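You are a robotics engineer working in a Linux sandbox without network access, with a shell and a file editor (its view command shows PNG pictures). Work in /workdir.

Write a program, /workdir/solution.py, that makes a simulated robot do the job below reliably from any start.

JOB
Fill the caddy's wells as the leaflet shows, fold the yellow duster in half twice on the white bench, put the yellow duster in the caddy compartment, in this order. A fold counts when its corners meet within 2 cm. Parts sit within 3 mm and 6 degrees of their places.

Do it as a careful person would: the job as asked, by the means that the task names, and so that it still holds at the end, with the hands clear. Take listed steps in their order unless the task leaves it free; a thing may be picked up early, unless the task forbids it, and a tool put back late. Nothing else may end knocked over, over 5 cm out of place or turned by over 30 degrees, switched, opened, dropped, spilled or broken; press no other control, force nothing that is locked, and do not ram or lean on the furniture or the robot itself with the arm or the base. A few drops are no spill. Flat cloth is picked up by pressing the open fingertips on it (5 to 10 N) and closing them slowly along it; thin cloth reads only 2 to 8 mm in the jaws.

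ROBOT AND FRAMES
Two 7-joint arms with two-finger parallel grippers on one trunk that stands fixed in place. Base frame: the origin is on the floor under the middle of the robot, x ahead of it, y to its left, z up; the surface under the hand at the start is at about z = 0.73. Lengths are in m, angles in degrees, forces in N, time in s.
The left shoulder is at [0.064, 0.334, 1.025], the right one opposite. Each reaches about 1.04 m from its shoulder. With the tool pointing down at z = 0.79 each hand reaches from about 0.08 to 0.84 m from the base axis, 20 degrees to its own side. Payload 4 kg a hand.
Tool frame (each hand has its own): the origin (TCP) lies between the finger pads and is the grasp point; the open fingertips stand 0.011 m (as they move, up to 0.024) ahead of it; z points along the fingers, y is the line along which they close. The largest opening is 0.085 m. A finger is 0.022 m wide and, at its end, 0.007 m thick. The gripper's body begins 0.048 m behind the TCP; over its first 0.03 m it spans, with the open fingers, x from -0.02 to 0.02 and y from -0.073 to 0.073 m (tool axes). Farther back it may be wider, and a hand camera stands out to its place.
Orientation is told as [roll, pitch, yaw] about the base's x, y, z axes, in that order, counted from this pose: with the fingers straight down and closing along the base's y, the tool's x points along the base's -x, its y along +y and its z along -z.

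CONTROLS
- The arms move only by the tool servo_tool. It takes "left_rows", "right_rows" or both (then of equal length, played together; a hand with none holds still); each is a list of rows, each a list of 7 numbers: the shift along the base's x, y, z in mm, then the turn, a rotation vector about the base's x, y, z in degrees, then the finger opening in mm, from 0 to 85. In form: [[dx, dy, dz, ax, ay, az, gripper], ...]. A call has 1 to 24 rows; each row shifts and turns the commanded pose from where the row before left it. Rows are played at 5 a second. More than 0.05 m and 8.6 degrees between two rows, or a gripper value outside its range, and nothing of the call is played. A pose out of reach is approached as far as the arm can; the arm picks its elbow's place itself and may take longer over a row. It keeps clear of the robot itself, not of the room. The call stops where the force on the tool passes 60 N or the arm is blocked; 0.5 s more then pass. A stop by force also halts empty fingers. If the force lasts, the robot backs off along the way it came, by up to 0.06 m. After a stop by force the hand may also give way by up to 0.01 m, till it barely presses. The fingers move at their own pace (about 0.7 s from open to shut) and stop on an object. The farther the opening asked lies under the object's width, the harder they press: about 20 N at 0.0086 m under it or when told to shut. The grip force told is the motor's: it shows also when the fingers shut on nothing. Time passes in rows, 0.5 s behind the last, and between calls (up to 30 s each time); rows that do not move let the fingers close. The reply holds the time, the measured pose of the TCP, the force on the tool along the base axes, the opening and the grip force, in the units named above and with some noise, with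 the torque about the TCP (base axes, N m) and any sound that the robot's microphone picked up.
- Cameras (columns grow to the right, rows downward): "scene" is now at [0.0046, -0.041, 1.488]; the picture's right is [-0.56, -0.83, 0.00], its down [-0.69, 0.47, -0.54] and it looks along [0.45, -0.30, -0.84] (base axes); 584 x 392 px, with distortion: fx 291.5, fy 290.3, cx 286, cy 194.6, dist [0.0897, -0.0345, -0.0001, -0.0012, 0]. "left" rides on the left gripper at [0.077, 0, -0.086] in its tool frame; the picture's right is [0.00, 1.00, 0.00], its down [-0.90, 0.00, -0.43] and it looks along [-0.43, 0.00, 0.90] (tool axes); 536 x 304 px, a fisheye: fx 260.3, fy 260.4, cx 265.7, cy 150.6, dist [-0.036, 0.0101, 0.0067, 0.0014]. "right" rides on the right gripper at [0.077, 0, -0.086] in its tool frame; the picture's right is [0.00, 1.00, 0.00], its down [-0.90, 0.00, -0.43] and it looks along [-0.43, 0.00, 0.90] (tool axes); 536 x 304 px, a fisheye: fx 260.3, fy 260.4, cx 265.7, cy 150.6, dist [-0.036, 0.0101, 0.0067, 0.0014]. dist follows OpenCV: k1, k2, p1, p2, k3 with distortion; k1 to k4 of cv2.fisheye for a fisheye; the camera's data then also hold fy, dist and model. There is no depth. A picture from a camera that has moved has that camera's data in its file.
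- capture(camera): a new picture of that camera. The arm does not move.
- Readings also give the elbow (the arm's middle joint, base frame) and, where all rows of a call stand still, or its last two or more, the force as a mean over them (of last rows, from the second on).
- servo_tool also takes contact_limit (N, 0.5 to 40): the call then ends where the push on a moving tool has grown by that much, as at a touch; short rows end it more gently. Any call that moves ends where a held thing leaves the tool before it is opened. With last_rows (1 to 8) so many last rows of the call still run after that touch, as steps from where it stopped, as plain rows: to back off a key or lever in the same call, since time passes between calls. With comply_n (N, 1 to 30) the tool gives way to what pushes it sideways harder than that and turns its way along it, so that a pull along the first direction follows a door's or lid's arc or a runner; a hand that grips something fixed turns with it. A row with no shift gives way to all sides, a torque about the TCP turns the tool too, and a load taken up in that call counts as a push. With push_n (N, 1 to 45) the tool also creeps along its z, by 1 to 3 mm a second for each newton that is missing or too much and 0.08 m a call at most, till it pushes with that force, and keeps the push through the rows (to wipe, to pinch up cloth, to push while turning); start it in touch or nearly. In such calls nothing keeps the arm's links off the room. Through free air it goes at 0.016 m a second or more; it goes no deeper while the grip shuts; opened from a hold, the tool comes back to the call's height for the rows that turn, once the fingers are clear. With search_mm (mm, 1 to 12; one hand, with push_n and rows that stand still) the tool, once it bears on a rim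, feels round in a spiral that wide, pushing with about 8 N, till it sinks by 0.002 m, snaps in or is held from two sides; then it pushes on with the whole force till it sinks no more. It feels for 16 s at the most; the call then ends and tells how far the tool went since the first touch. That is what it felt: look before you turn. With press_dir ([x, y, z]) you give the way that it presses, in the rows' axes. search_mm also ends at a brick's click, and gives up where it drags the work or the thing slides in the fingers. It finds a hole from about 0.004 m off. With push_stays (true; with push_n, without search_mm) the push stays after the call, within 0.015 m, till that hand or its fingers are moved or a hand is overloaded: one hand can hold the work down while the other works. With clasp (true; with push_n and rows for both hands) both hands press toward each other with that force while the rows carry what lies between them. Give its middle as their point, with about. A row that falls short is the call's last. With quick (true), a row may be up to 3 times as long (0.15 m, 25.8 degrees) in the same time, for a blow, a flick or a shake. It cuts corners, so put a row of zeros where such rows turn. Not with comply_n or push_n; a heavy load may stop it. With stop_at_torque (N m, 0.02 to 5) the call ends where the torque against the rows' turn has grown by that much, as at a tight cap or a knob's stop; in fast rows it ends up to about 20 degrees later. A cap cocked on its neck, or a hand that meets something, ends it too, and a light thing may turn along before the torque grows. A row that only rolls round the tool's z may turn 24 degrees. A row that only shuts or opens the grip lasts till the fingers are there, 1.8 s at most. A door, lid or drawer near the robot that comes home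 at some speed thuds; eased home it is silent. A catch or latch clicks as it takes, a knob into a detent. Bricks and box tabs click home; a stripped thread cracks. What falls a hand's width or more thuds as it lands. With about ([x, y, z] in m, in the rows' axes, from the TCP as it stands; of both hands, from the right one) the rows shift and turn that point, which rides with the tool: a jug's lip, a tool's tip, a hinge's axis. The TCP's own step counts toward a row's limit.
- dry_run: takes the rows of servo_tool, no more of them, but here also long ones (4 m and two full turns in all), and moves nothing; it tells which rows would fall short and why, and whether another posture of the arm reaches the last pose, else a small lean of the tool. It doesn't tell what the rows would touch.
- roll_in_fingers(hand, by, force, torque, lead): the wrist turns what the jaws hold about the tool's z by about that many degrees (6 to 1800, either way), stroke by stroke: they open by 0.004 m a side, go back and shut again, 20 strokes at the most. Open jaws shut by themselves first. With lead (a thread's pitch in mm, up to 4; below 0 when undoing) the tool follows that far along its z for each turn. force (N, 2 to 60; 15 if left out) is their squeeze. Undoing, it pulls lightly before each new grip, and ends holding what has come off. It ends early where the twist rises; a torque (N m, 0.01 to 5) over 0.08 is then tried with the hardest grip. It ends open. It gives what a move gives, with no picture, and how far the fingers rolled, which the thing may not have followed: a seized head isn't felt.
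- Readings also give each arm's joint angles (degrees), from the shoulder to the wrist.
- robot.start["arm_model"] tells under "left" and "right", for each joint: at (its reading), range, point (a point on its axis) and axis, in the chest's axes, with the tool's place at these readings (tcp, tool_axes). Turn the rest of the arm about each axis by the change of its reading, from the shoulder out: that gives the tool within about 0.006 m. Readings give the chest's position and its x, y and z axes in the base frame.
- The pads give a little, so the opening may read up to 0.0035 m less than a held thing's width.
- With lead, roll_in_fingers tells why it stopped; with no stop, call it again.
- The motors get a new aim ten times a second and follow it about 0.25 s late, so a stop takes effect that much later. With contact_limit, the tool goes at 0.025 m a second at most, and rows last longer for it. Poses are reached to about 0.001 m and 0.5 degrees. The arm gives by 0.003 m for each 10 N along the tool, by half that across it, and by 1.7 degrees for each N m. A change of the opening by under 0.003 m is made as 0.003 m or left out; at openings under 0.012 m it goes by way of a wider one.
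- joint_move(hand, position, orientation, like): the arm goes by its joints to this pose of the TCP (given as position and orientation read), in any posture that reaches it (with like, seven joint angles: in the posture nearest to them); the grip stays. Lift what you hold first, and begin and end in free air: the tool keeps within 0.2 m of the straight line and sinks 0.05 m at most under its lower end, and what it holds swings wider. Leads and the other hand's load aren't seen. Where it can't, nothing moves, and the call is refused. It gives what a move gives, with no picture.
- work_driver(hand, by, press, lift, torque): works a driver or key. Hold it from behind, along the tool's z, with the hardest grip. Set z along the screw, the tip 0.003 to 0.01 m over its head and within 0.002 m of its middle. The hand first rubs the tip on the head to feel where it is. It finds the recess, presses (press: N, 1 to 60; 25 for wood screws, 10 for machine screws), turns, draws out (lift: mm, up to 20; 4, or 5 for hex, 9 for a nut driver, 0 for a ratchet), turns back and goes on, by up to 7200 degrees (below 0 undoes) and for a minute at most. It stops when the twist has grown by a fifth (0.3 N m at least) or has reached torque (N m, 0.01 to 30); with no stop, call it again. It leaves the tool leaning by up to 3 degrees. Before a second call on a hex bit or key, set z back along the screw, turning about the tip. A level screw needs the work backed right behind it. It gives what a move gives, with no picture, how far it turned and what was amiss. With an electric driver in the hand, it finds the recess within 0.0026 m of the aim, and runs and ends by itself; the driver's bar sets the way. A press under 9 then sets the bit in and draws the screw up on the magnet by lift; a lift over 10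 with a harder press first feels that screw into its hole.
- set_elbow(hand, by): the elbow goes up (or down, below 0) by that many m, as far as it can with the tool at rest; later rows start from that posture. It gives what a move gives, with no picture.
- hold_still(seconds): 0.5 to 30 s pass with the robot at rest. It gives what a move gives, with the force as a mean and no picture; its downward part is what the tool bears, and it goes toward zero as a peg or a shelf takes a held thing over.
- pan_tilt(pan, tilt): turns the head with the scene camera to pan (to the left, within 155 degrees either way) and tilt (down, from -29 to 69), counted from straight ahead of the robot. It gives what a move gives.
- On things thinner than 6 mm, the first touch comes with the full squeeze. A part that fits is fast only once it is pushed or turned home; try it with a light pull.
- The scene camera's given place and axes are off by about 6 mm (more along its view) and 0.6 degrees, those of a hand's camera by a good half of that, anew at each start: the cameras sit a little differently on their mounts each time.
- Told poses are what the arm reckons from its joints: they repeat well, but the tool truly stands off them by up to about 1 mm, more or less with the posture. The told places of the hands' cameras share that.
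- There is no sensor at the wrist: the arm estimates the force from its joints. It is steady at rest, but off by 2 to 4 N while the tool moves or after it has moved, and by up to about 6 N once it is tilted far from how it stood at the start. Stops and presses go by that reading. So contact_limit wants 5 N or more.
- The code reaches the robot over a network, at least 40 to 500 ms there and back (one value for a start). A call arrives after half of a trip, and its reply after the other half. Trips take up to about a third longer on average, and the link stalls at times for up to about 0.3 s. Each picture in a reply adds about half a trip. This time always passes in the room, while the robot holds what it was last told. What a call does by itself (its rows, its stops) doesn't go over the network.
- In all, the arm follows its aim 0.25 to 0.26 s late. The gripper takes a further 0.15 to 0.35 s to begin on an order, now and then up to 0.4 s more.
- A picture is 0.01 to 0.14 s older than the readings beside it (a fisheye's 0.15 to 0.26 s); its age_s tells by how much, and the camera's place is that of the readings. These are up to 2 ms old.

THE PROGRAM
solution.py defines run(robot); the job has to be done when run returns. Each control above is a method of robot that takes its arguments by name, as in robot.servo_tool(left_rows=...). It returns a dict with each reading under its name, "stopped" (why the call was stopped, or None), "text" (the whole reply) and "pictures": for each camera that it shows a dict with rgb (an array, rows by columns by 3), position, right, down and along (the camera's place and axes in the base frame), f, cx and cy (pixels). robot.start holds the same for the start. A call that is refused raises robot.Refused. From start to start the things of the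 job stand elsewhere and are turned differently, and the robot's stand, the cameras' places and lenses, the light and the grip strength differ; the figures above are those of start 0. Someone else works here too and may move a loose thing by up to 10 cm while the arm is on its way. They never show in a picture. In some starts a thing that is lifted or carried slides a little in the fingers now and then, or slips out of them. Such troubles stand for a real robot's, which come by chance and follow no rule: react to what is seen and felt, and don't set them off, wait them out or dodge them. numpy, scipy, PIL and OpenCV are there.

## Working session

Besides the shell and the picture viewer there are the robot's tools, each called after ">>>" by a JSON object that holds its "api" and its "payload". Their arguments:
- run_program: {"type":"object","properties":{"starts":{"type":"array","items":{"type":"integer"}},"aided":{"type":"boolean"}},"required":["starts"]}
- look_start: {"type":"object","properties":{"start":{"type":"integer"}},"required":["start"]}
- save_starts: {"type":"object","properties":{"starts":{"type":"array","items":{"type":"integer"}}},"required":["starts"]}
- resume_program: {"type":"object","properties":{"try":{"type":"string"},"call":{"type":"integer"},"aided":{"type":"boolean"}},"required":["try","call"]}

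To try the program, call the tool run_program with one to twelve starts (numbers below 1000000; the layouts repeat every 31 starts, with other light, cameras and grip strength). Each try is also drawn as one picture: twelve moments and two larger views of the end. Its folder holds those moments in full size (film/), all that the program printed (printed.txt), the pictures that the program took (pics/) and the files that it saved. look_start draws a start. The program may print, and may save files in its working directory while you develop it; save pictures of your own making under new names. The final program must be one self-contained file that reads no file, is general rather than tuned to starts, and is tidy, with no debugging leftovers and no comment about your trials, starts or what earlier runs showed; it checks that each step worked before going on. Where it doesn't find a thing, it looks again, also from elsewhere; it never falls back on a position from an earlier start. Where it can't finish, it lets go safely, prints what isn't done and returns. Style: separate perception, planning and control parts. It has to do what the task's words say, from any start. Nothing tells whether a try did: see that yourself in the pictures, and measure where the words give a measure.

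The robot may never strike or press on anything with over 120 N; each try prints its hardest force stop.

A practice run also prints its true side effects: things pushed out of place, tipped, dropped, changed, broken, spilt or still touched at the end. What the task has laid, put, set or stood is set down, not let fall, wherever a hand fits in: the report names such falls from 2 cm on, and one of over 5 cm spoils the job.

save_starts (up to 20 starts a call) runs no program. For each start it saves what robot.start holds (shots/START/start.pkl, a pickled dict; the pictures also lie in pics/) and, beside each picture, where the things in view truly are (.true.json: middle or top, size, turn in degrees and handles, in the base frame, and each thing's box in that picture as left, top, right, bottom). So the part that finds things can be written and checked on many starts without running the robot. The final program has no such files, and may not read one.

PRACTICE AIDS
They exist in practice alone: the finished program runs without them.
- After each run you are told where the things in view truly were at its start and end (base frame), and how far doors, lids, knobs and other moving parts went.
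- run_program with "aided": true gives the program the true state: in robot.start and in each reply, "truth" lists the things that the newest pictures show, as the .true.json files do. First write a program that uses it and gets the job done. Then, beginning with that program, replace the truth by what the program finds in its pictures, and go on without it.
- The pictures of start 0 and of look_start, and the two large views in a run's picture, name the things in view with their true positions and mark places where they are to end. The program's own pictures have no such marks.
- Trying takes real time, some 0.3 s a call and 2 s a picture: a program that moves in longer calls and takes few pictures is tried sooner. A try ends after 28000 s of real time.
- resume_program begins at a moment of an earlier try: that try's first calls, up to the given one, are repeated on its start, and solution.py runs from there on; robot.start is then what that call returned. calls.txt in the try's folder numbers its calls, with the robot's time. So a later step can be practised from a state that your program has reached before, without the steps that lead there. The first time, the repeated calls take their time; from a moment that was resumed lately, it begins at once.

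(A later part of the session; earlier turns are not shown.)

```bash
cd /workdir; ls; wc -l src/*; cat build.sh; cat src/75_cloth*
```

```text
build.sh
exp
pics
runs
shots
solution.py
src
start0
tmp
    11 src/00_head.py
   102 src/10_geometry.py
    92 src/20_hand.py
   113 src/30_things.py
   215 src/40_view.py
   143 src/50_scene.py
   274 src/55_parts.py
    89 src/57_duster.py
   115 src/70_route.py
   152 src/72_grasp.py
   260 src/75_cloth.py
   153 src/80_rig.py
   168 src/82_bench.py
   225 src/85_fill.py
   339 src/87_fold.py
    33 src/90_run.py
  2484 total
#!/bin/bash
# usage: build.sh [extra files appended]
cd /workdir
python3 - "$@" <<'P'
import sys,glob
parts=[open(f).read().strip('\n') for f in sorted(glob.glob('src/*.py'))+sys.argv[1:]]
open('solution.py','w').write('\n\n\n'.join(parts)+'\n')
P
python3 -c "import ast;ast.parse(open('/workdir/solution.py').read())" && wc -l solution.py
# --------------------------------------------------------------------------------------
# Planning: handling the duster
# --------------------------------------------------------------------------------------

# Two fingertips on the cloth or the bench, `width` apart along `across`, with the anchor between them.
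Pinch = namedtuple("Pinch", "anchor across R width")
RIDGE_INSET, RIDGE_WIDTH, RIDGE_TILT = 0.016, 0.036, 9
DRAG_WIDTH = 0.07
LOWEST_FINGER = BENCH_TOP + 0.004
SWING_PIVOT, SWING = np.array([-0.0625, 0.151, 0.0]), np.radians(101)

# Jaws that take the duster by its faces where it stands out over the bench's edge. It leaves them at `point` toward
# `forward`, dipping by `dip` degrees. The camera is to the left (`side` 1) or the right (-1), and the wrist
# `askew` degrees to the right.
Grip = namedtuple("Grip", "point forward dip side askew")
GRIP_DIP, GRIP_GAP = 18, 0.004
FACES_WIDTH, FACES_TOUCH = 0.05, UP * fingertip(0.0)
RIDGE_END, OVERSHOOT, SWEEP_RISE = -0.175, -0.005, 0.003
OVERHANG = {HALVED: 0.025, QUARTERED: 0.018}
ASIDE, MAX_PULL, STOW_SHIFT, STOW_DRAG = 0.03, 0.08, 0.025, 0.005


def pinch_pose(pinch, opening=None, lift=0.0):
    """The tool's pose while the fingers are this far apart."""
    edge = -FINGER_HALF_WIDTH * np.sign(pinch.R[2, 0]) * (abs(pinch.R[2, 0]) > 0.03)
    touch = [edge, 0.0, fingertip(pinch.width if opening is None else opening)]
    return Pose(pinch.anchor + UP * lift - pinch.R @ touch, pinch.R)


def tilt_of(pinch):
    return np.degrees(np.arcsin(pinch.R[2, 0]))


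def low_terrain(scene):
    """The terrain for work with the fingertips on the bench."""
    return Terrain(scene, 0.008, -0.004)


def ridge_pinches(terrain, frame):
    """By hand, the pinch at its end of the flat duster's middle line; None if one can't be made."""
    pinches = {}
    for hand, side in zip(HANDS, (1, -1)):
        anchor = place(frame, [0.0, side * (DUSTER_SIDE / 2 - RIDGE_INSET), 0.001])
        options = (Pinch(anchor, frame.R[:, 0], tool_frame(-frame.R[:, 1], tilt), RIDGE_WIDTH) for tilt in range(RIDGE_TILT, 40))
        pinches[hand] = next((pinch for pinch in options if can_take(hand, pinch_pose(pinch))), None)
        if pinches[hand] is None or terrain.lift(pinch_pose(pinches[hand]), hand_skin(RIDGE_WIDTH)) > 0:
            return None
    return pinches


def spot_cost(scene, terrain, frame):
    """How ill a place suits the first fold."""
    rim = place(frame, polygon(rectangle(*np.outer([1, 1], [-0.5, 0.5])) * DUSTER_SIDE, 8)[0])
    x, y, _ = local_to(scene.bench, rim).T
    if x.min() < -BENCH_DEPTH / 2 - 0.003 or y.min() < -BENCH_WIDTH / 2 or scene.ground(rim, 0.004).max() > BENCH_TOP:
        return np.inf
    pinches = ridge_pinches(terrain, frame)
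    return sum(map(tilt_of, pinches.values())) if pinches else np.inf


def folding_spot(scene, frame):
    """Where the flat duster, turned as it is, is best pinched by both hands."""
    terrain = low_terrain(scene)
    points = place(scene.bench, lattice(np.arange(-0.17, -0.09, 0.01), np.arange(-0.23, -0.07, 0.01), 0.0).reshape(-1, 3))
    costs = np.array([spot_cost(scene, terrain, Pose(point, frame.R)) for point in points]).reshape(8, -1)
    costs = np.minimum(ndimage.maximum_filter(costs, 3), costs + 8).ravel() + 20 * length(points - frame.p)
    return Pose(points[np.argmin(costs)], frame.R) if np.isfinite(costs.min()) else None


def sliding(pose, frames):
    """The tool's poses, from this one on, while the duster under its fingertips goes through these frames."""
    return [compose(frame, compose(inverse(frames[0]), pose)) for frame in frames]


def drag_pinch(terrain, hand, frames, lead, tilts=range(0, 45, 3)):
    """The open fingertips on the duster, side by side and `lead` ahead of its middle, to slide it through frames; or None."""
    start, way = frames[0], unit(frames[-1].p - frames[0].p)
    anchor, angles = level(start.p + lead * way, BENCH_TOP + 0.001), heading(start.R[:, 0]) + HEADINGS
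    options = [(tilt + 25 * abs(np.cross(along(angle), way)[2]) + 10 * (sign < 0), angle, sign * tilt)
               for angle in angles for tilt in tilts for sign in (1, -1)]
    for _, angle, tilt in sorted(options):
        pinch = Pinch(anchor, along(angle + np.pi / 2), tool_frame(along(angle), tilt), DRAG_WIDTH)
        poses = sliding(pinch_pose(pinch), frames)
        if all(in_reach(hand, pose) for pose in poses) and is_free(terrain, hand, poses, DRAG_WIDTH):
            return pinch
    return None


def half_turn(terrain, hand, frame, goal):
    """The fingertips on the folded duster's middle, and the frames that turn it round and take it on to a point; or None."""
    for side, by in itertools.product((1, -1), (-np.pi, np.pi)):
        pinch = Pinch(level(frame.p, BENCH_TOP + 0.001), frame.R[:, 1], tool_frame(side * frame.R[:, 0]), DRAG_WIDTH)
        by += wrap(heading(terrain.grid.frame.R[:, 0]) - heading(frame.R[:, 0]))
        frames = [Pose(frame.p, turn(UP * angle) @ frame.R) for angle in np.linspace(0, by, 13)]
        frames.append(Pose(goal, frames[-1].R))
        poses = sliding(pinch_pose(pinch), frames)
        if all(in_reach(hand, pose) for pose in poses) and is_free(terrain, hand, poses, DRAG_WIDTH):
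            return pinch, frames
    return None


def leaning(R, direction, degrees):
    """The tool's axes with the wrist swung toward a direction."""
    return turn(np.cross(UP, direction) * np.radians(degrees)) @ R


def lowest(pose, opening):
    """How high the hand's lowest point is."""
    return place(pose, hand_skin(opening))[:, 2].min()


def carrying(touches, stations, step=0.012, floor=LOWEST_FINGER):
    """Rows that take the pinched cloth through stations. By hand: where the cloth is in the tool frame, and
    for each station where it is to be, with the tool's axes."""
    ways = {hand: [] for hand in touches}
    for k in range(1, len(next(iter(stations.values())))):
        legs = {hand: (way[k - 1], way[k].p - way[k - 1].p, turn_vector(way[k].R @ way[k - 1].R.T)) for hand, way in stations.items()}
        count = int(max(max(length(shift) / step, length(by) / 0.07) for _, shift, by in legs.values())) + 1
        for hand, (start, shift, by) in legs.items():
            for share in np.arange(1, count + 1) / count:
                pose = leaned_into_reach(hand, start.p + shift * share, turn(by * share) @ start.R, touches[hand])
                ways[hand].append(moved(pose, UP * max(floor - lowest(pose, 0.003), 0.0)))
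    return ways


def past_plate(scene):
    """The leftmost place along the bench's near edge at which a level hand is well clear of the robot's plate."""
    plate = local_to(scene.bench, rectangle(*ROBOT_PLATE, BENCH_TOP))
    return plate[plate[:, 0] > -BENCH_DEPTH / 2 - 0.1, 1].min(initial=0.1) - 0.055


def strip_middle(scene, y):
    """How far to the left the middle of the halved duster is laid: near y, with room to swing it round."""
    spots = lattice(np.arange(-0.28, -0.04, 0.01), np.arange(-0.2, 0.1, 0.005), 0.0)
    taken = spots[scene.ground(place(scene.bench, spots)) > BENCH_TOP]
    return max(min(y, taken[:, 1].min(initial=0.1) - 0.185, past_plate(scene) - 0.062), -0.235)


def ridge_ways(scene, held):
    """Ways for both hands to lift the duster by its middle line, so that its halves hang together, and to lay it down.

    The first ones draw it onto the bench over the near edge, with the hands leaning more and more away from the robot.
    """
    ahead, left = scene.bench.R.T[:2]
    middle, across = (held["left"].p + held["right"].p) / 2, held["left"].p - held["right"].p
    square = turn(UP * wrap(heading(left) - heading(across)))
    y = strip_middle(scene, local_to(scene.bench, middle)[1])
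    over_edge = ((-0.335, 0.10), (-0.335, 0.05), (-0.27, 0.04), (RIDGE_END - 0.033, 0.015), (RIDGE_END, 0.006))
    on_top = ((-0.27, 0.13), (-0.19, 0.085), (-0.07, 0.006))
    for stops, leans in ((over_edge, (0, 0)), (over_edge, (15, 0)), (over_edge, (25, 0)), (over_edge, (25, 15)),
                         (over_edge, (35, 25)), (on_top, (15, 15)), (on_top, (30, 15))):
        stations = {}
        for hand, side, lean in zip(HANDS, (1, -1), leans):
            out = side * (length(across) / 2 + 0.002)
            stations[hand] = [held[hand], moved(held[hand], UP * stops[0][1])] + [
                Pose(place(scene.bench, [x, y + out, z + 0.001]), leaning(square @ held[hand].R, ahead, lean)) for x, z in stops]
        wrists = [pose.p - WRIST_BACK * pose.R[:, 2] for pose in stations["left"][2:]]
        if length(level(wrists - SHOULDER["right"])).min() > 0.21:
            yield stations


def swing_way(scene, held):
    """Stations for the hand that keeps the right end of the crease. It draws that end round to the back, about the
    point where the strip turns by itself."""
    pivot = held.p + scene.bench.R @ SWING_PIVOT
    return [Pose(pivot + R @ (held.p - pivot), R @ held.R) for R in turn(np.outer(np.linspace(0, SWING, 11), UP))]


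def by_faces(grip, ahead=0.0, up=0.0, dip=None):
    """A station for a grip, that far ahead and up from its point."""
    R = leaning(tool_frame(grip.side * np.cross(UP, grip.forward)), -grip.forward, 90 - (grip.dip if dip is None else dip))
    return Pose(grip.point + ahead * grip.forward + up * UP, R @ turn([0.0, np.radians(grip.askew) * grip.side, 0.0]))


def fits_at_edge(scene, pose):
    """Whether the open hand, low in front of the bench, is clear of the robot's plate and the table beside the bench."""
    points = place(pose, hand_skin(FACES_WIDTH))
    beside = local_to(scene.bench, points)[:, 1] < 0.01 - BENCH_WIDTH / 2
    over_plate = within(upright(0, 0, 0, 0), ROBOT_PLATE, points, 0.015)
    return bool(np.all(points[:, 2] > np.where(over_plate, ROBOT_PLATE_TOP + 0.025, np.where(beside, BENCH_TOP + 0.012, 0.0))))


def near_side(sheet, stage):
    """The frame at the point by which the duster is taken: the middle of the strip's end, or near the packet's corners."""
    R = frame_of(sheet.corners).R
    return Pose(sheet.corners[1:3].mean(axis=0) + R @ [-stage.depth, ASIDE * (stage is QUARTERED), 0.0], R)


def way_to_edge(scene, point, stage):
    """The shift that brings this point of the duster out over the bench's edge, where it can be taken."""
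    x, y, _ = local_to(scene.bench, point)
    return scene.bench.R @ [-BENCH_DEPTH / 2 - OVERHANG[stage] - x, min(past_plate(scene) - y, 0.0), 0.0]


def edge_grips(scene, frame):
    """The grips at the bench's edge that fit this point of the duster's near side."""
    forward = frame.R[:, 0]
    back = (local_to(scene.bench, frame.p)[0] + BENCH_DEPTH / 2 + GRIP_GAP) / (forward @ scene.bench.R[:, 0])
    grips = (Grip(level(frame.p - back * forward, BENCH_TOP + 0.002), forward, dip, side, askew)
             for side, dip, askew in itertools.product((-1, 1), (GRIP_DIP, GRIP_DIP + 10), (0, 12, 22)))
    return [grip for grip in grips if fits_at_edge(scene, compose(by_faces(grip), Pose(-FACES_TOUCH, np.eye(3))))]


def way_in(grip):
    """Stations from over the bench's edge down in front of it, and on to the grip."""
    return [by_faces(grip, 0.015, 0.15, 90), by_faces(grip, -0.043, 0.06, 52), by_faces(grip, -0.055), by_faces(grip)]


def over_way(grip, far_end, pull, dip):
    """Stations that pull the strip nearer and take its near end up and over onto its far end, like a page of a book."""
    span = 2 * (far_end - grip.point) @ grip.forward - DUSTER_SIDE + OVERSHOOT
    arch = ((0.03, 0.3, 0.12), (0.2, 0.78, 0.42), (0.5, 1, 0.72), (0.75, 0.72, 0.92), (0.92, 0.3, 1), (1, 0, 1))
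    return [by_faces(grip)] + [by_faces(grip, span * share - pull, 0.44 * span * rise + 0.004 * share, grip.dip + (180 - dip - grip.dip) * turned)
                               for share, rise, turned in arch]


def folding_way(terrain, hand, grip, far_end):
    """The way over that ends with the fingers as flat as the arm can hold them; or None."""
    options = sorted((max(dip, 60) + 0.01 * dip + 100 * pull, pull, dip) for pull in (0.0, MAX_PULL / 2, MAX_PULL) for dip in range(43, 110, 4))
    for _, pull, dip in options:
        way = over_way(grip, far_end, pull, dip)
        if all(in_reach(hand, compose(station, Pose(-FACES_TOUCH, np.eye(3)))) for station in way[-3:]):
            if is_free(terrain, hand, carrying({hand: FACES_TOUCH}, {hand: way[2:]})[hand]):
                log('FOLD WAY', grip[2:], pull, dip)
                return way
    return None


def way_up(grip):
    """Stations that raise the folded duster till it hangs."""
    return [by_faces(grip, *stop) for stop in ((), (0.0, 0.025, grip.dip + 8), (0.012, 0.06, 52), (0.045, 0.1, 75), (0.08, 0.14, 90))]


def stowing_ways(scene, hand, grip, start):
    """Ways from start to hang the duster into the compartment and lay it down there, the gentlest first.

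    Each comes with its cost and with the direction in which the duster then lies from the fingers.
    """
    terrain, high, options = Terrain(scene, 0.005, 0.001), CADDY_FLOOR + 0.19, []
    for quarter, off, dip, twist in itertools.product(range(4), {0, grip.askew}, (46, 52, 60, 72), (-1, 0, 1)):
        forward, lengthwise = along(heading(scene.caddy.R[:, 0]) + np.radians(90 * quarter - off)), quarter % 2
        middle = place(scene.caddy, rectangle(*COMPARTMENT).mean(axis=0) - [0.006 * lengthwise, 0.0, 0.0])
        there = grip._replace(point=level(middle, CADDY_FLOOR) + ASIDE * np.cross(UP, forward), forward=forward)
        stops = ((0.067, 1.0, 0.122, 1.0), (0.04, 1.0, 0.098, 0.65), (-0.009, 0.6, 0.06, 0.25), (-0.041, 0.2, 0.027, 0.05), (-0.048, 0.0, 0.006, 0.0))
        down = [by_faces(there, ahead + (STOW_SHIFT + STOW_DRAG * drag) * lengthwise, up, dip + (90 - dip) * steep) for ahead, drag, up, steep in stops]
        by = wrap(heading(down[0].R[:, 1]) - heading(start.R[:, 1])) + 2 * np.pi * twist
        across = [Pose(level(start.p + (down[0].p - start.p) * share, high), turn(UP * by * share) @ start.R) for share in np.linspace(0, 1, 5)]
        if abs(by) < 4:
            options.append((dip + off + 2 * abs(by) - 10 * lengthwise, [start] + across + down, forward))
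    for cost, way, forward in sorted(options, key=lambda option: option[0]):
        poses = carrying({hand: FACES_TOUCH}, {hand: way}, 0.025, CADDY_FLOOR + 0.004)[hand]
        if length(turn_vector(poses[-1].R @ way[-1].R.T)) < 0.15 and is_free(terrain, hand, poses):
            yield cost, way, forward


def is_free(terrain, hand, way, opening=0.008):
    """Whether the hand can pass through these poses without meeting something or overturning its wrist."""
    rolls = [wrist_roll(hand, pose) for pose in way]
    return (max(map(abs, rolls)) < ROLL_LIMIT and abs(np.diff(rolls)).max() < 1
            and all(terrain.lift(pose, hand_skin(opening)) <= 0 for pose in way[::-2]))
```

```bash
cd /workdir; cat src/87_fold*
```

```text
# --------------------------------------------------------------------------------------
# Control: folding and stowing the duster
# --------------------------------------------------------------------------------------

GIVE = 0.0003
ONE_LAYER = 0.0012


class Folder:
    """Folds the duster and stows it. `touch` tells, by hand, where the pinched cloth is in the tool frame."""

    def __init__(self, bench):
        self.bench, self.rig, self.scene = bench, bench.rig, bench.scene
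        self.ahead, self.left = self.scene.bench.R.T[:2]
        self.sheet, self.glimpse, self.touch = None, None, {}

    def middle(self):
        return frame_of(self.sheet.corners)

    def find(self, stage, near):
        """Finds the duster's corners from over a point; the more often it has to look elsewhere, the fewer will do."""
        self.bench.use("right")
        views, aside = [], [0 * UP, 0 * UP, -self.left, self.ahead, -self.ahead, self.left]
        for way, enough in zip(aside, (4, 3, 2, 2, 2, 1)):
            views.append(self.bench.look_over(near + 0.08 * way, BENCH_TOP, (-0.035, 0.0, 0.1 + 0.6 * stage.width)))
            self.sheet = find_duster(views, self.scene, stage)
            log('FIND', len(views), self.sheet and (self.sheet.shown * 1, MM(self.sheet.corners), (size_errors(self.sheet, stage) * 1000).round()))
            if self.sheet is not None:
                if self.sheet.shown.sum() >= enough:
                    return
                near = (self.sheet.corners.sum(axis=0) + self.sheet.corners[~self.sheet.shown].sum(axis=0)) / (8 - self.sheet.shown.sum())
        raise Setback("the duster was not found")

    def glance(self, stage, hands):
        """Looks from where these hands are whether the duster has been moved, and if so finds it anew."""
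        sheet = find_duster([self.rig.look(hand) for hand in hands], self.scene, stage)
        log('GLANCE', sheet and (sheet.shown * 1, MM(sheet.corners), lies_as_before(self.scene, sheet, self.sheet)))
        if sheet is not None and sheet.shown.all():
            self.sheet = sheet
        elif not any(lies_as_before(self.scene, sheet, before) for before in (self.sheet, self.glimpse) if sheet and before):
            self.find(stage, frame_of((sheet or self.sheet).corners).p)
        self.glimpse = sheet

    def hover(self, pinches, lift):
        for hand, pinch in pinches.items():
            pose = pinch_pose(pinch, lift=lift)
            self.bench.travel(hand, leaned_into_reach(hand, pose.p, pose.R), pinch.width)

    def is_over(self, pinches):
        return all(length(level(self.rig.aim[hand].p - pinch_pose(pinch).p)) < 0.02
                   and length(turn_vector(self.rig.aim[hand].R @ pinch_pose(pinch).R.T)) < 0.3 for hand, pinch in pinches.items())

    def set_on(self, pinches, force):
        """Sets the open fingertips on the cloth with this force, and tells how high each hand is then aimed."""
        rig = self.rig
        rig.move({hand: pinch_pose(pinch, lift=0.03) for hand, pinch in pinches.items()})
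        rig.move({hand: pinch_pose(pinch, lift=0.004) for hand, pinch in pinches.items()}, 0.012)
        rig.settle(*pinches)
        rig.move({hand: pinch_pose(pinch, lift=0.003) for hand, pinch in pinches.items()})
        rig.press(list(pinches), force, rows=6)
        lifts = {hand: rig.pose[hand].p[2] - pinch_pose(pinch).p[2] - GIVE * force for hand, pinch in pinches.items()}
        log('PRESS', [(round(lifts[hand] * 1000, 1), round(tilt_of(pinch)), rig.force(hand)[2]) for hand, pinch in pinches.items()])
        rig.aim.update({hand: pinch_pose(pinch, lift=lifts[hand]) for hand, pinch in pinches.items()})
        return lifts

    def pinch(self, pinches, force):
        """Closes the fingers slowly along the cloth, easing off for the last of it, and tells the poses of what they hold."""
        rig, last = self.rig, 0.012
        lifts = self.set_on(pinches, force)
        width = max(pinch.width for pinch in pinches.values())
        openings = np.linspace(width, last, round((width - last) / 0.007) + 1)
        for wider, opening in zip(openings, openings[1:]):
            poses = {hand: pinch_pose(pinch, opening, lifts[hand]) for hand, pinch in pinches.items()}
            rig.play({hand: [(pose, wider), (pose, opening)] for hand, pose in poses.items()})
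        log('GATHERED', [rig.force(hand) for hand in pinches])
        eased = {hand: moved(poses[hand], UP * (GIVE * force + 0.001)) for hand in pinches}
        if rig.play({hand: [(pose, last), (pose, 0.0), (pose, 0.0)] for hand, pose in eased.items()}):
            rig.play({hand: [(pose, 0.0)] * 2 for hand, pose in eased.items()})
        for _ in range(5):
            before = [rig.width(hand) for hand in pinches]
            rig.wait(1.0)
            if np.allclose(before, [rig.width(hand) for hand in pinches], atol=0.0003):
                break
        log('FIRM', [rig.width(hand) * 1000 for hand in pinches])
        self.touch = {hand: local_to(rig.aim[hand], pinch.anchor) for hand, pinch in pinches.items()}
        return self.held()

    def held(self):
        return {hand: Pose(place(self.rig.aim[hand], touch), self.rig.aim[hand].R) for hand, touch in self.touch.items()}

    def holds(self):
        return all(self.rig.width(hand) > ONE_LAYER for hand in self.touch)

    def carry(self, stations, step=0.012, floor=LOWEST_FINGER):
        stopped = self.rig.follow(carrying(self.touch, stations, step, floor))
        if stopped or not self.holds():
            raise Setback(f"the duster was not carried through: {stopped or 'it left the fingers'}")

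    def release(self, hand, opening, away):
        """Opens the fingers a little and slides them out of the cloth."""
        rig = self.rig
        del self.touch[hand]
        rise = max(lowest(rig.aim[hand], 0.003) - lowest(rig.aim[hand], opening), 0.0)
        rig.play({hand: [(moved(rig.aim[hand], UP * rise), opening)] * 3})
        rig.shift([hand], away, 0.008)
        rig.move({hand: leaned_into_reach(hand, rig.aim[hand].p + UP * 0.06, rig.aim[hand].R)}, 0.02)

    def unpinch(self, pinches):
        """Spreads out again what the fingers have gathered."""
        rig, self.touch = self.rig, {}
        rig.move({hand: pinch_pose(pinch, 0.0, -0.002) for hand, pinch in pinches.items()})
        rig.play({hand: [(pinch_pose(pinch, opening, -0.002), opening) for opening in np.linspace(0.008, pinch.width + 0.012, 12)]
                  for hand, pinch in pinches.items()})
        rig.shift(list(pinches), UP * 0.04)

    def slide(self, stage, pinch, frames):
        """Slides the duster through frames under two fingertips, unless it turns out to have been moved meanwhile."""
        rig, hand = self.rig, "right"
        self.bench.use(hand)
        self.hover({hand: pinch}, 0.12)
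        self.glance(stage, [hand])
        if length(self.middle().p - frames[0].p) > 0.01 or not self.is_over({hand: pinch}):
            return False
        self.set_on({hand: pinch}, 6)
        stopped = rig.follow({hand: in_rows(sliding(rig.aim[hand], frames), 0.008)})
        rig.shift([hand], UP * 0.03, 0.01)
        if stopped:
            raise Setback(f"the duster could not be slid along: {stopped}")
        self.find(stage, frames[-1].p)
        rel('twisted' if len(frames) > 5 else 'dragged')
        return True

    def draw(self, stage, by):
        frames = [moved(self.middle(), share * by) for share in (0.0, 0.5, 1.0)]
        pinch = drag_pinch(low_terrain(self.scene), "right", frames, 0.0 if stage is QUARTERED else 0.07)
        if pinch is None:
            raise Setback("the duster is out of reach")
        self.slide(stage, pinch, frames)

    def draw_into_place(self):
        """Slides the flat duster to where both hands can take it well."""
        scene = self.scene
        for attempt in range(5):
            frame = self.middle()
            spot = folding_spot(scene, frame)
            if spot is None:
                raise Setback("there is no room to fold the duster")
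            terrain = low_terrain(scene)
            log('SPOT', MM(frame.p), MM(spot.p), spot_cost(scene, terrain, frame), spot_cost(scene, terrain, spot))
            if spot_cost(scene, terrain, frame) < spot_cost(scene, terrain, spot) + 2 + 2 * attempt:
                return
            self.draw(FLAT, spot.p - frame.p)

    def take_ridge(self):
        """Pinches the middle line of the flat duster at both ends, and tells the poses of what the fingers hold."""
        rig, scene = self.rig, self.scene
        for attempt in range(6):
            self.draw_into_place()
            before = self.middle()
            pinches = ridge_pinches(low_terrain(scene), before)
            if pinches is None:
                continue
            self.hover(dict(reversed(pinches.items())), 0.11)
            self.glance(FLAT, HANDS)
            rel('flat')
            pinches = ridge_pinches(low_terrain(scene), self.middle())
            if pinches is None or not self.is_over(pinches):
                continue
            held = self.pinch(pinches, 6)
            sides = np.array([flanks(rig.look(hand), pinch.anchor, unit(level(self.middle().p - pinch.anchor))) for hand, pinch in pinches.items()])
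            log('FLANKS', sides.ravel() * 1000)
            rel('pinched', pinches)
            if self.holds() and not np.any(abs(np.diff(sides)) > 0.009 + 0.001 * attempt):
                return held
            self.unpinch(pinches)
        raise Setback("the duster's middle could not be pinched up")

    def fold_once(self):
        rig, scene = self.rig, self.scene
        self.bench.use("left")
        self.find(FLAT, place(scene.bench, [-0.09, -0.15, 0.0]))
        self.take_ridge()
        self.carry({hand: [pose, moved(pose, UP * 0.02)] for hand, pose in self.held().items()}, 0.004)
        for n, stations in enumerate(ridge_ways(scene, self.held())):
            if rig.would_reach(carrying(self.touch, stations)):
                break
        else:
            raise Setback("there is no way to lay the duster down")
        log('WAY', n)
        self.carry(stations)
        self.release("left", 0.022, self.ahead * 0.02 + UP * 0.004)
        self.bench.park("left")
        rel('fold1')
        way = swing_way(scene, self.held()["right"])
        self.carry({"right": way}, 0.008)
        self.release("right", 0.022, self.left * 0.015 + UP * 0.004)
        self.find(HALVED, way[-1].p - 0.11 * self.ahead - 0.046 * self.left)
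        rel('swung')
        self.check_size(HALVED)

    def check_size(self, stage):
        log('SIZE', (size_errors(self.sheet, stage) * 1000).round())
        if abs(size_errors(self.sheet, stage)).max() > 0.035:
            raise Setback("the duster's corners don't meet")

    def draw_to_edge(self, stage):
        """Sees to it that the duster's near side stands out over the bench's edge, and tells the grips that fit it."""
        for attempt in range(6):
            frame = near_side(self.sheet, stage)
            by, grips = way_to_edge(self.scene, frame.p, stage), edge_grips(self.scene, frame)
            log('TO EDGE', by @ self.scene.bench.R * 1000)
            if abs(by @ self.ahead) < 0.004 + 0.001 * attempt and grips:
                return grips
            self.draw(stage, by)
        raise Setback("the duster could not be brought to the bench's edge")

    def turn_round(self, hand):
        """Turns the folded duster round, so that its open ends come to the bench's edge."""
        terrain = low_terrain(self.scene)
        for _ in range(5):
            frame = self.middle()
            by = way_to_edge(self.scene, frame.p - QUARTERED.depth / 2 * self.ahead + ASIDE * self.left, QUARTERED)
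            plan = half_turn(terrain, hand, frame, frame.p + by) or half_turn(terrain, hand, frame, frame.p)
            if plan is None:
                self.draw(QUARTERED, (place(self.scene.bench, [-0.22, -0.2, 0.0]) - frame.p) / 2)
            elif self.slide(QUARTERED, *plan):
                return
        raise Setback("the folded duster could not be turned round")

    def take_by_faces(self, hand, stage, plan):
        """Takes the duster by its near side, and tells the grip and the way on from it.

        plan pairs the grips that fit with their ways on, the best first.
        """
        rig, touch = self.rig, {hand: FACES_TOUCH}
        for _ in range(4):
            for grip, way in plan(self.draw_to_edge(stage)):
                down = way_in(grip)
                self.bench.travel(hand, leaned_into_reach(hand, down[0].p + UP * 0.06, down[0].R, FACES_TOUCH), FACES_WIDTH)
                rig.rearrange(hand)
                if rig.would_reach(carrying(touch, {hand: down + way}, floor=0.0)):
                    break
            else:
                raise Setback("there is no way to take the duster at the bench's edge")
            before = self.middle().p
            self.glance(stage, [hand])
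            if length(self.middle().p - before) > 0.008 or length(rig.aim[hand].p - down[0].p) > 0.1:
                continue
            log('FACES', MM(grip.point), grip[2:], grip.forward @ self.scene.bench.R)
            stopped = rig.follow(carrying(touch, {hand: down[:3]}, 0.03, 0.0))
            rig.settle(hand)
            log('LOW', stopped, np.round(rig.reply['right_joint angles']), rig.force(hand))
            rel('low')
            stopped = stopped or rig.follow(carrying(touch, {hand: down[2:]}, 0.01, 0.0))
            if not stopped:
                for opening in (0.03, 0.014, 0.0, 0.0):
                    rig.grip([hand], opening, 1)
                rel('clamped')
                log('CLAMP', rig.width(hand) * 1000, rig.force(hand))
                if rig.width(hand) > ONE_LAYER:
                    self.touch = touch
                    return grip, way
            rig.grip([hand], FACES_WIDTH)
            rig.follow(carrying(touch, {hand: [Pose(place(rig.aim[hand], FACES_TOUCH), rig.aim[hand].R)] + down[2::-1]}, 0.02, 0.0))
            self.find(stage, before)
        raise Setback("the duster could not be taken at the bench's edge")

    def fold_again(self):
        hand, terrain = "right", low_terrain(self.scene)

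        def plan(grips):
            far_end = self.sheet.corners[1:3].mean(axis=0)
            return ((grip, way) for grip in grips if (way := folding_way(terrain, hand, grip, far_end)))

        grip, way = self.take_by_faces(hand, HALVED, plan)
        self.carry({hand: way[:2]}, 0.008, 0.0)
        self.carry({hand: way[1:5]}, floor=0.0)
        self.carry({hand: way[4:]}, 0.008, BENCH_TOP + 0.0055)
        rel('laid2'); log('JOINTS', np.round(self.rig.reply['right_joint angles']), self.rig.reply['right_elbow'], MM(way[-1].p))
        self.release(hand, 0.012, grip.forward * 0.04 + UP * SWEEP_RISE)
        self.find(QUARTERED, way[-1].p - 0.045 * grip.forward)
        rel('fold2')
        self.check_size(QUARTERED)

    def stow(self):
        rig, scene, hand = self.rig, self.scene, "right"

        def plan(grips):
            costs = [(onward[0] + 12 * rank, rank) for rank, grip in enumerate(grips)
                     if (onward := next(stowing_ways(scene, hand, grip, way_up(grip)[-1]), None))]
            return [(grips[rank], way_up(grips[rank])) for _, rank in sorted(costs)]

        self.turn_round(hand)
        grip, up = self.take_by_faces(hand, QUARTERED, plan)
        self.carry({hand: up}, floor=0.0)
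        log('LIFTED', rig.width(hand) * 1000)
        rel('hang3')
        for _ in range(3):
            way, away = self.way_into_caddy(hand, grip)
            self.carry({hand: way[:6]}, 0.02, 0.0)
            astray = self.bench.follow_caddy(rig.look(hand))
            log('CADDY', astray * 1000)
            if astray < 0.006:
                break
        else:
            raise Setback("the caddy does not stay in its place")
        self.carry({hand: way[5:]}, 0.008, CADDY_FLOOR + 0.003)
        rel('laid'); log('JOINTS', np.round(self.rig.reply['right_joint angles']), self.rig.reply['right_elbow'])
        self.release(hand, 0.016, away)
        self.find(STOWED, place(scene.caddy, rectangle(*COMPARTMENT).mean(axis=0)))
        rel('end')
        if not within(scene.caddy, COMPARTMENT, self.sheet.corners, 0.012).all():
            raise Setback("the duster does not lie inside the compartment")
        self.check_size(STOWED)

    def way_into_caddy(self, hand, grip):
        """The gentlest way into the compartment that the arm can follow, and the shift that frees the fingers after it."""
        for _ in range(2):
            for cost, way, forward in stowing_ways(self.scene, hand, grip, self.held()[hand]):
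                away = -forward * 0.03 + UP * 0.015
                if self.rig.would_reach(carrying(self.touch, {hand: way + [moved(way[-1], away), moved(way[-1], away + UP * 0.06)]}, floor=0.0)):
                    log('STOW', round(cost), forward @ self.scene.bench.R, np.degrees(np.arcsin(-way[-1].R[2, 2])))
                    return way, away
            self.bench.unwind(hand)
        raise Setback("there is no way to lay the duster in the compartment")

    def let_go(self):
        """Lays down on the bench what the hands still hold, and opens them."""
        held = self.held()
        if not held:
            return
        middle = np.mean([pose.p for pose in held.values()], axis=0)
        x, y, _ = local_to(self.scene.bench, middle)
        spot = place(self.scene.bench, [np.clip(x, -0.2, -0.1), np.clip(y, -0.23, -0.13), 0.01])
        over = level(spot, max(middle[2], BENCH_TOP + 0.02 + 1.5 * min(length(level(spot - middle)), 0.12)))
        stations = {hand: [moved(pose, point - middle) for point in (middle, level(middle, over[2]), over, spot)] for hand, pose in held.items()}
        self.rig.follow(carrying(self.touch, stations), contact_limit=15)
        for hand in held:
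            self.release(hand, 0.03, UP * 0.02)
```

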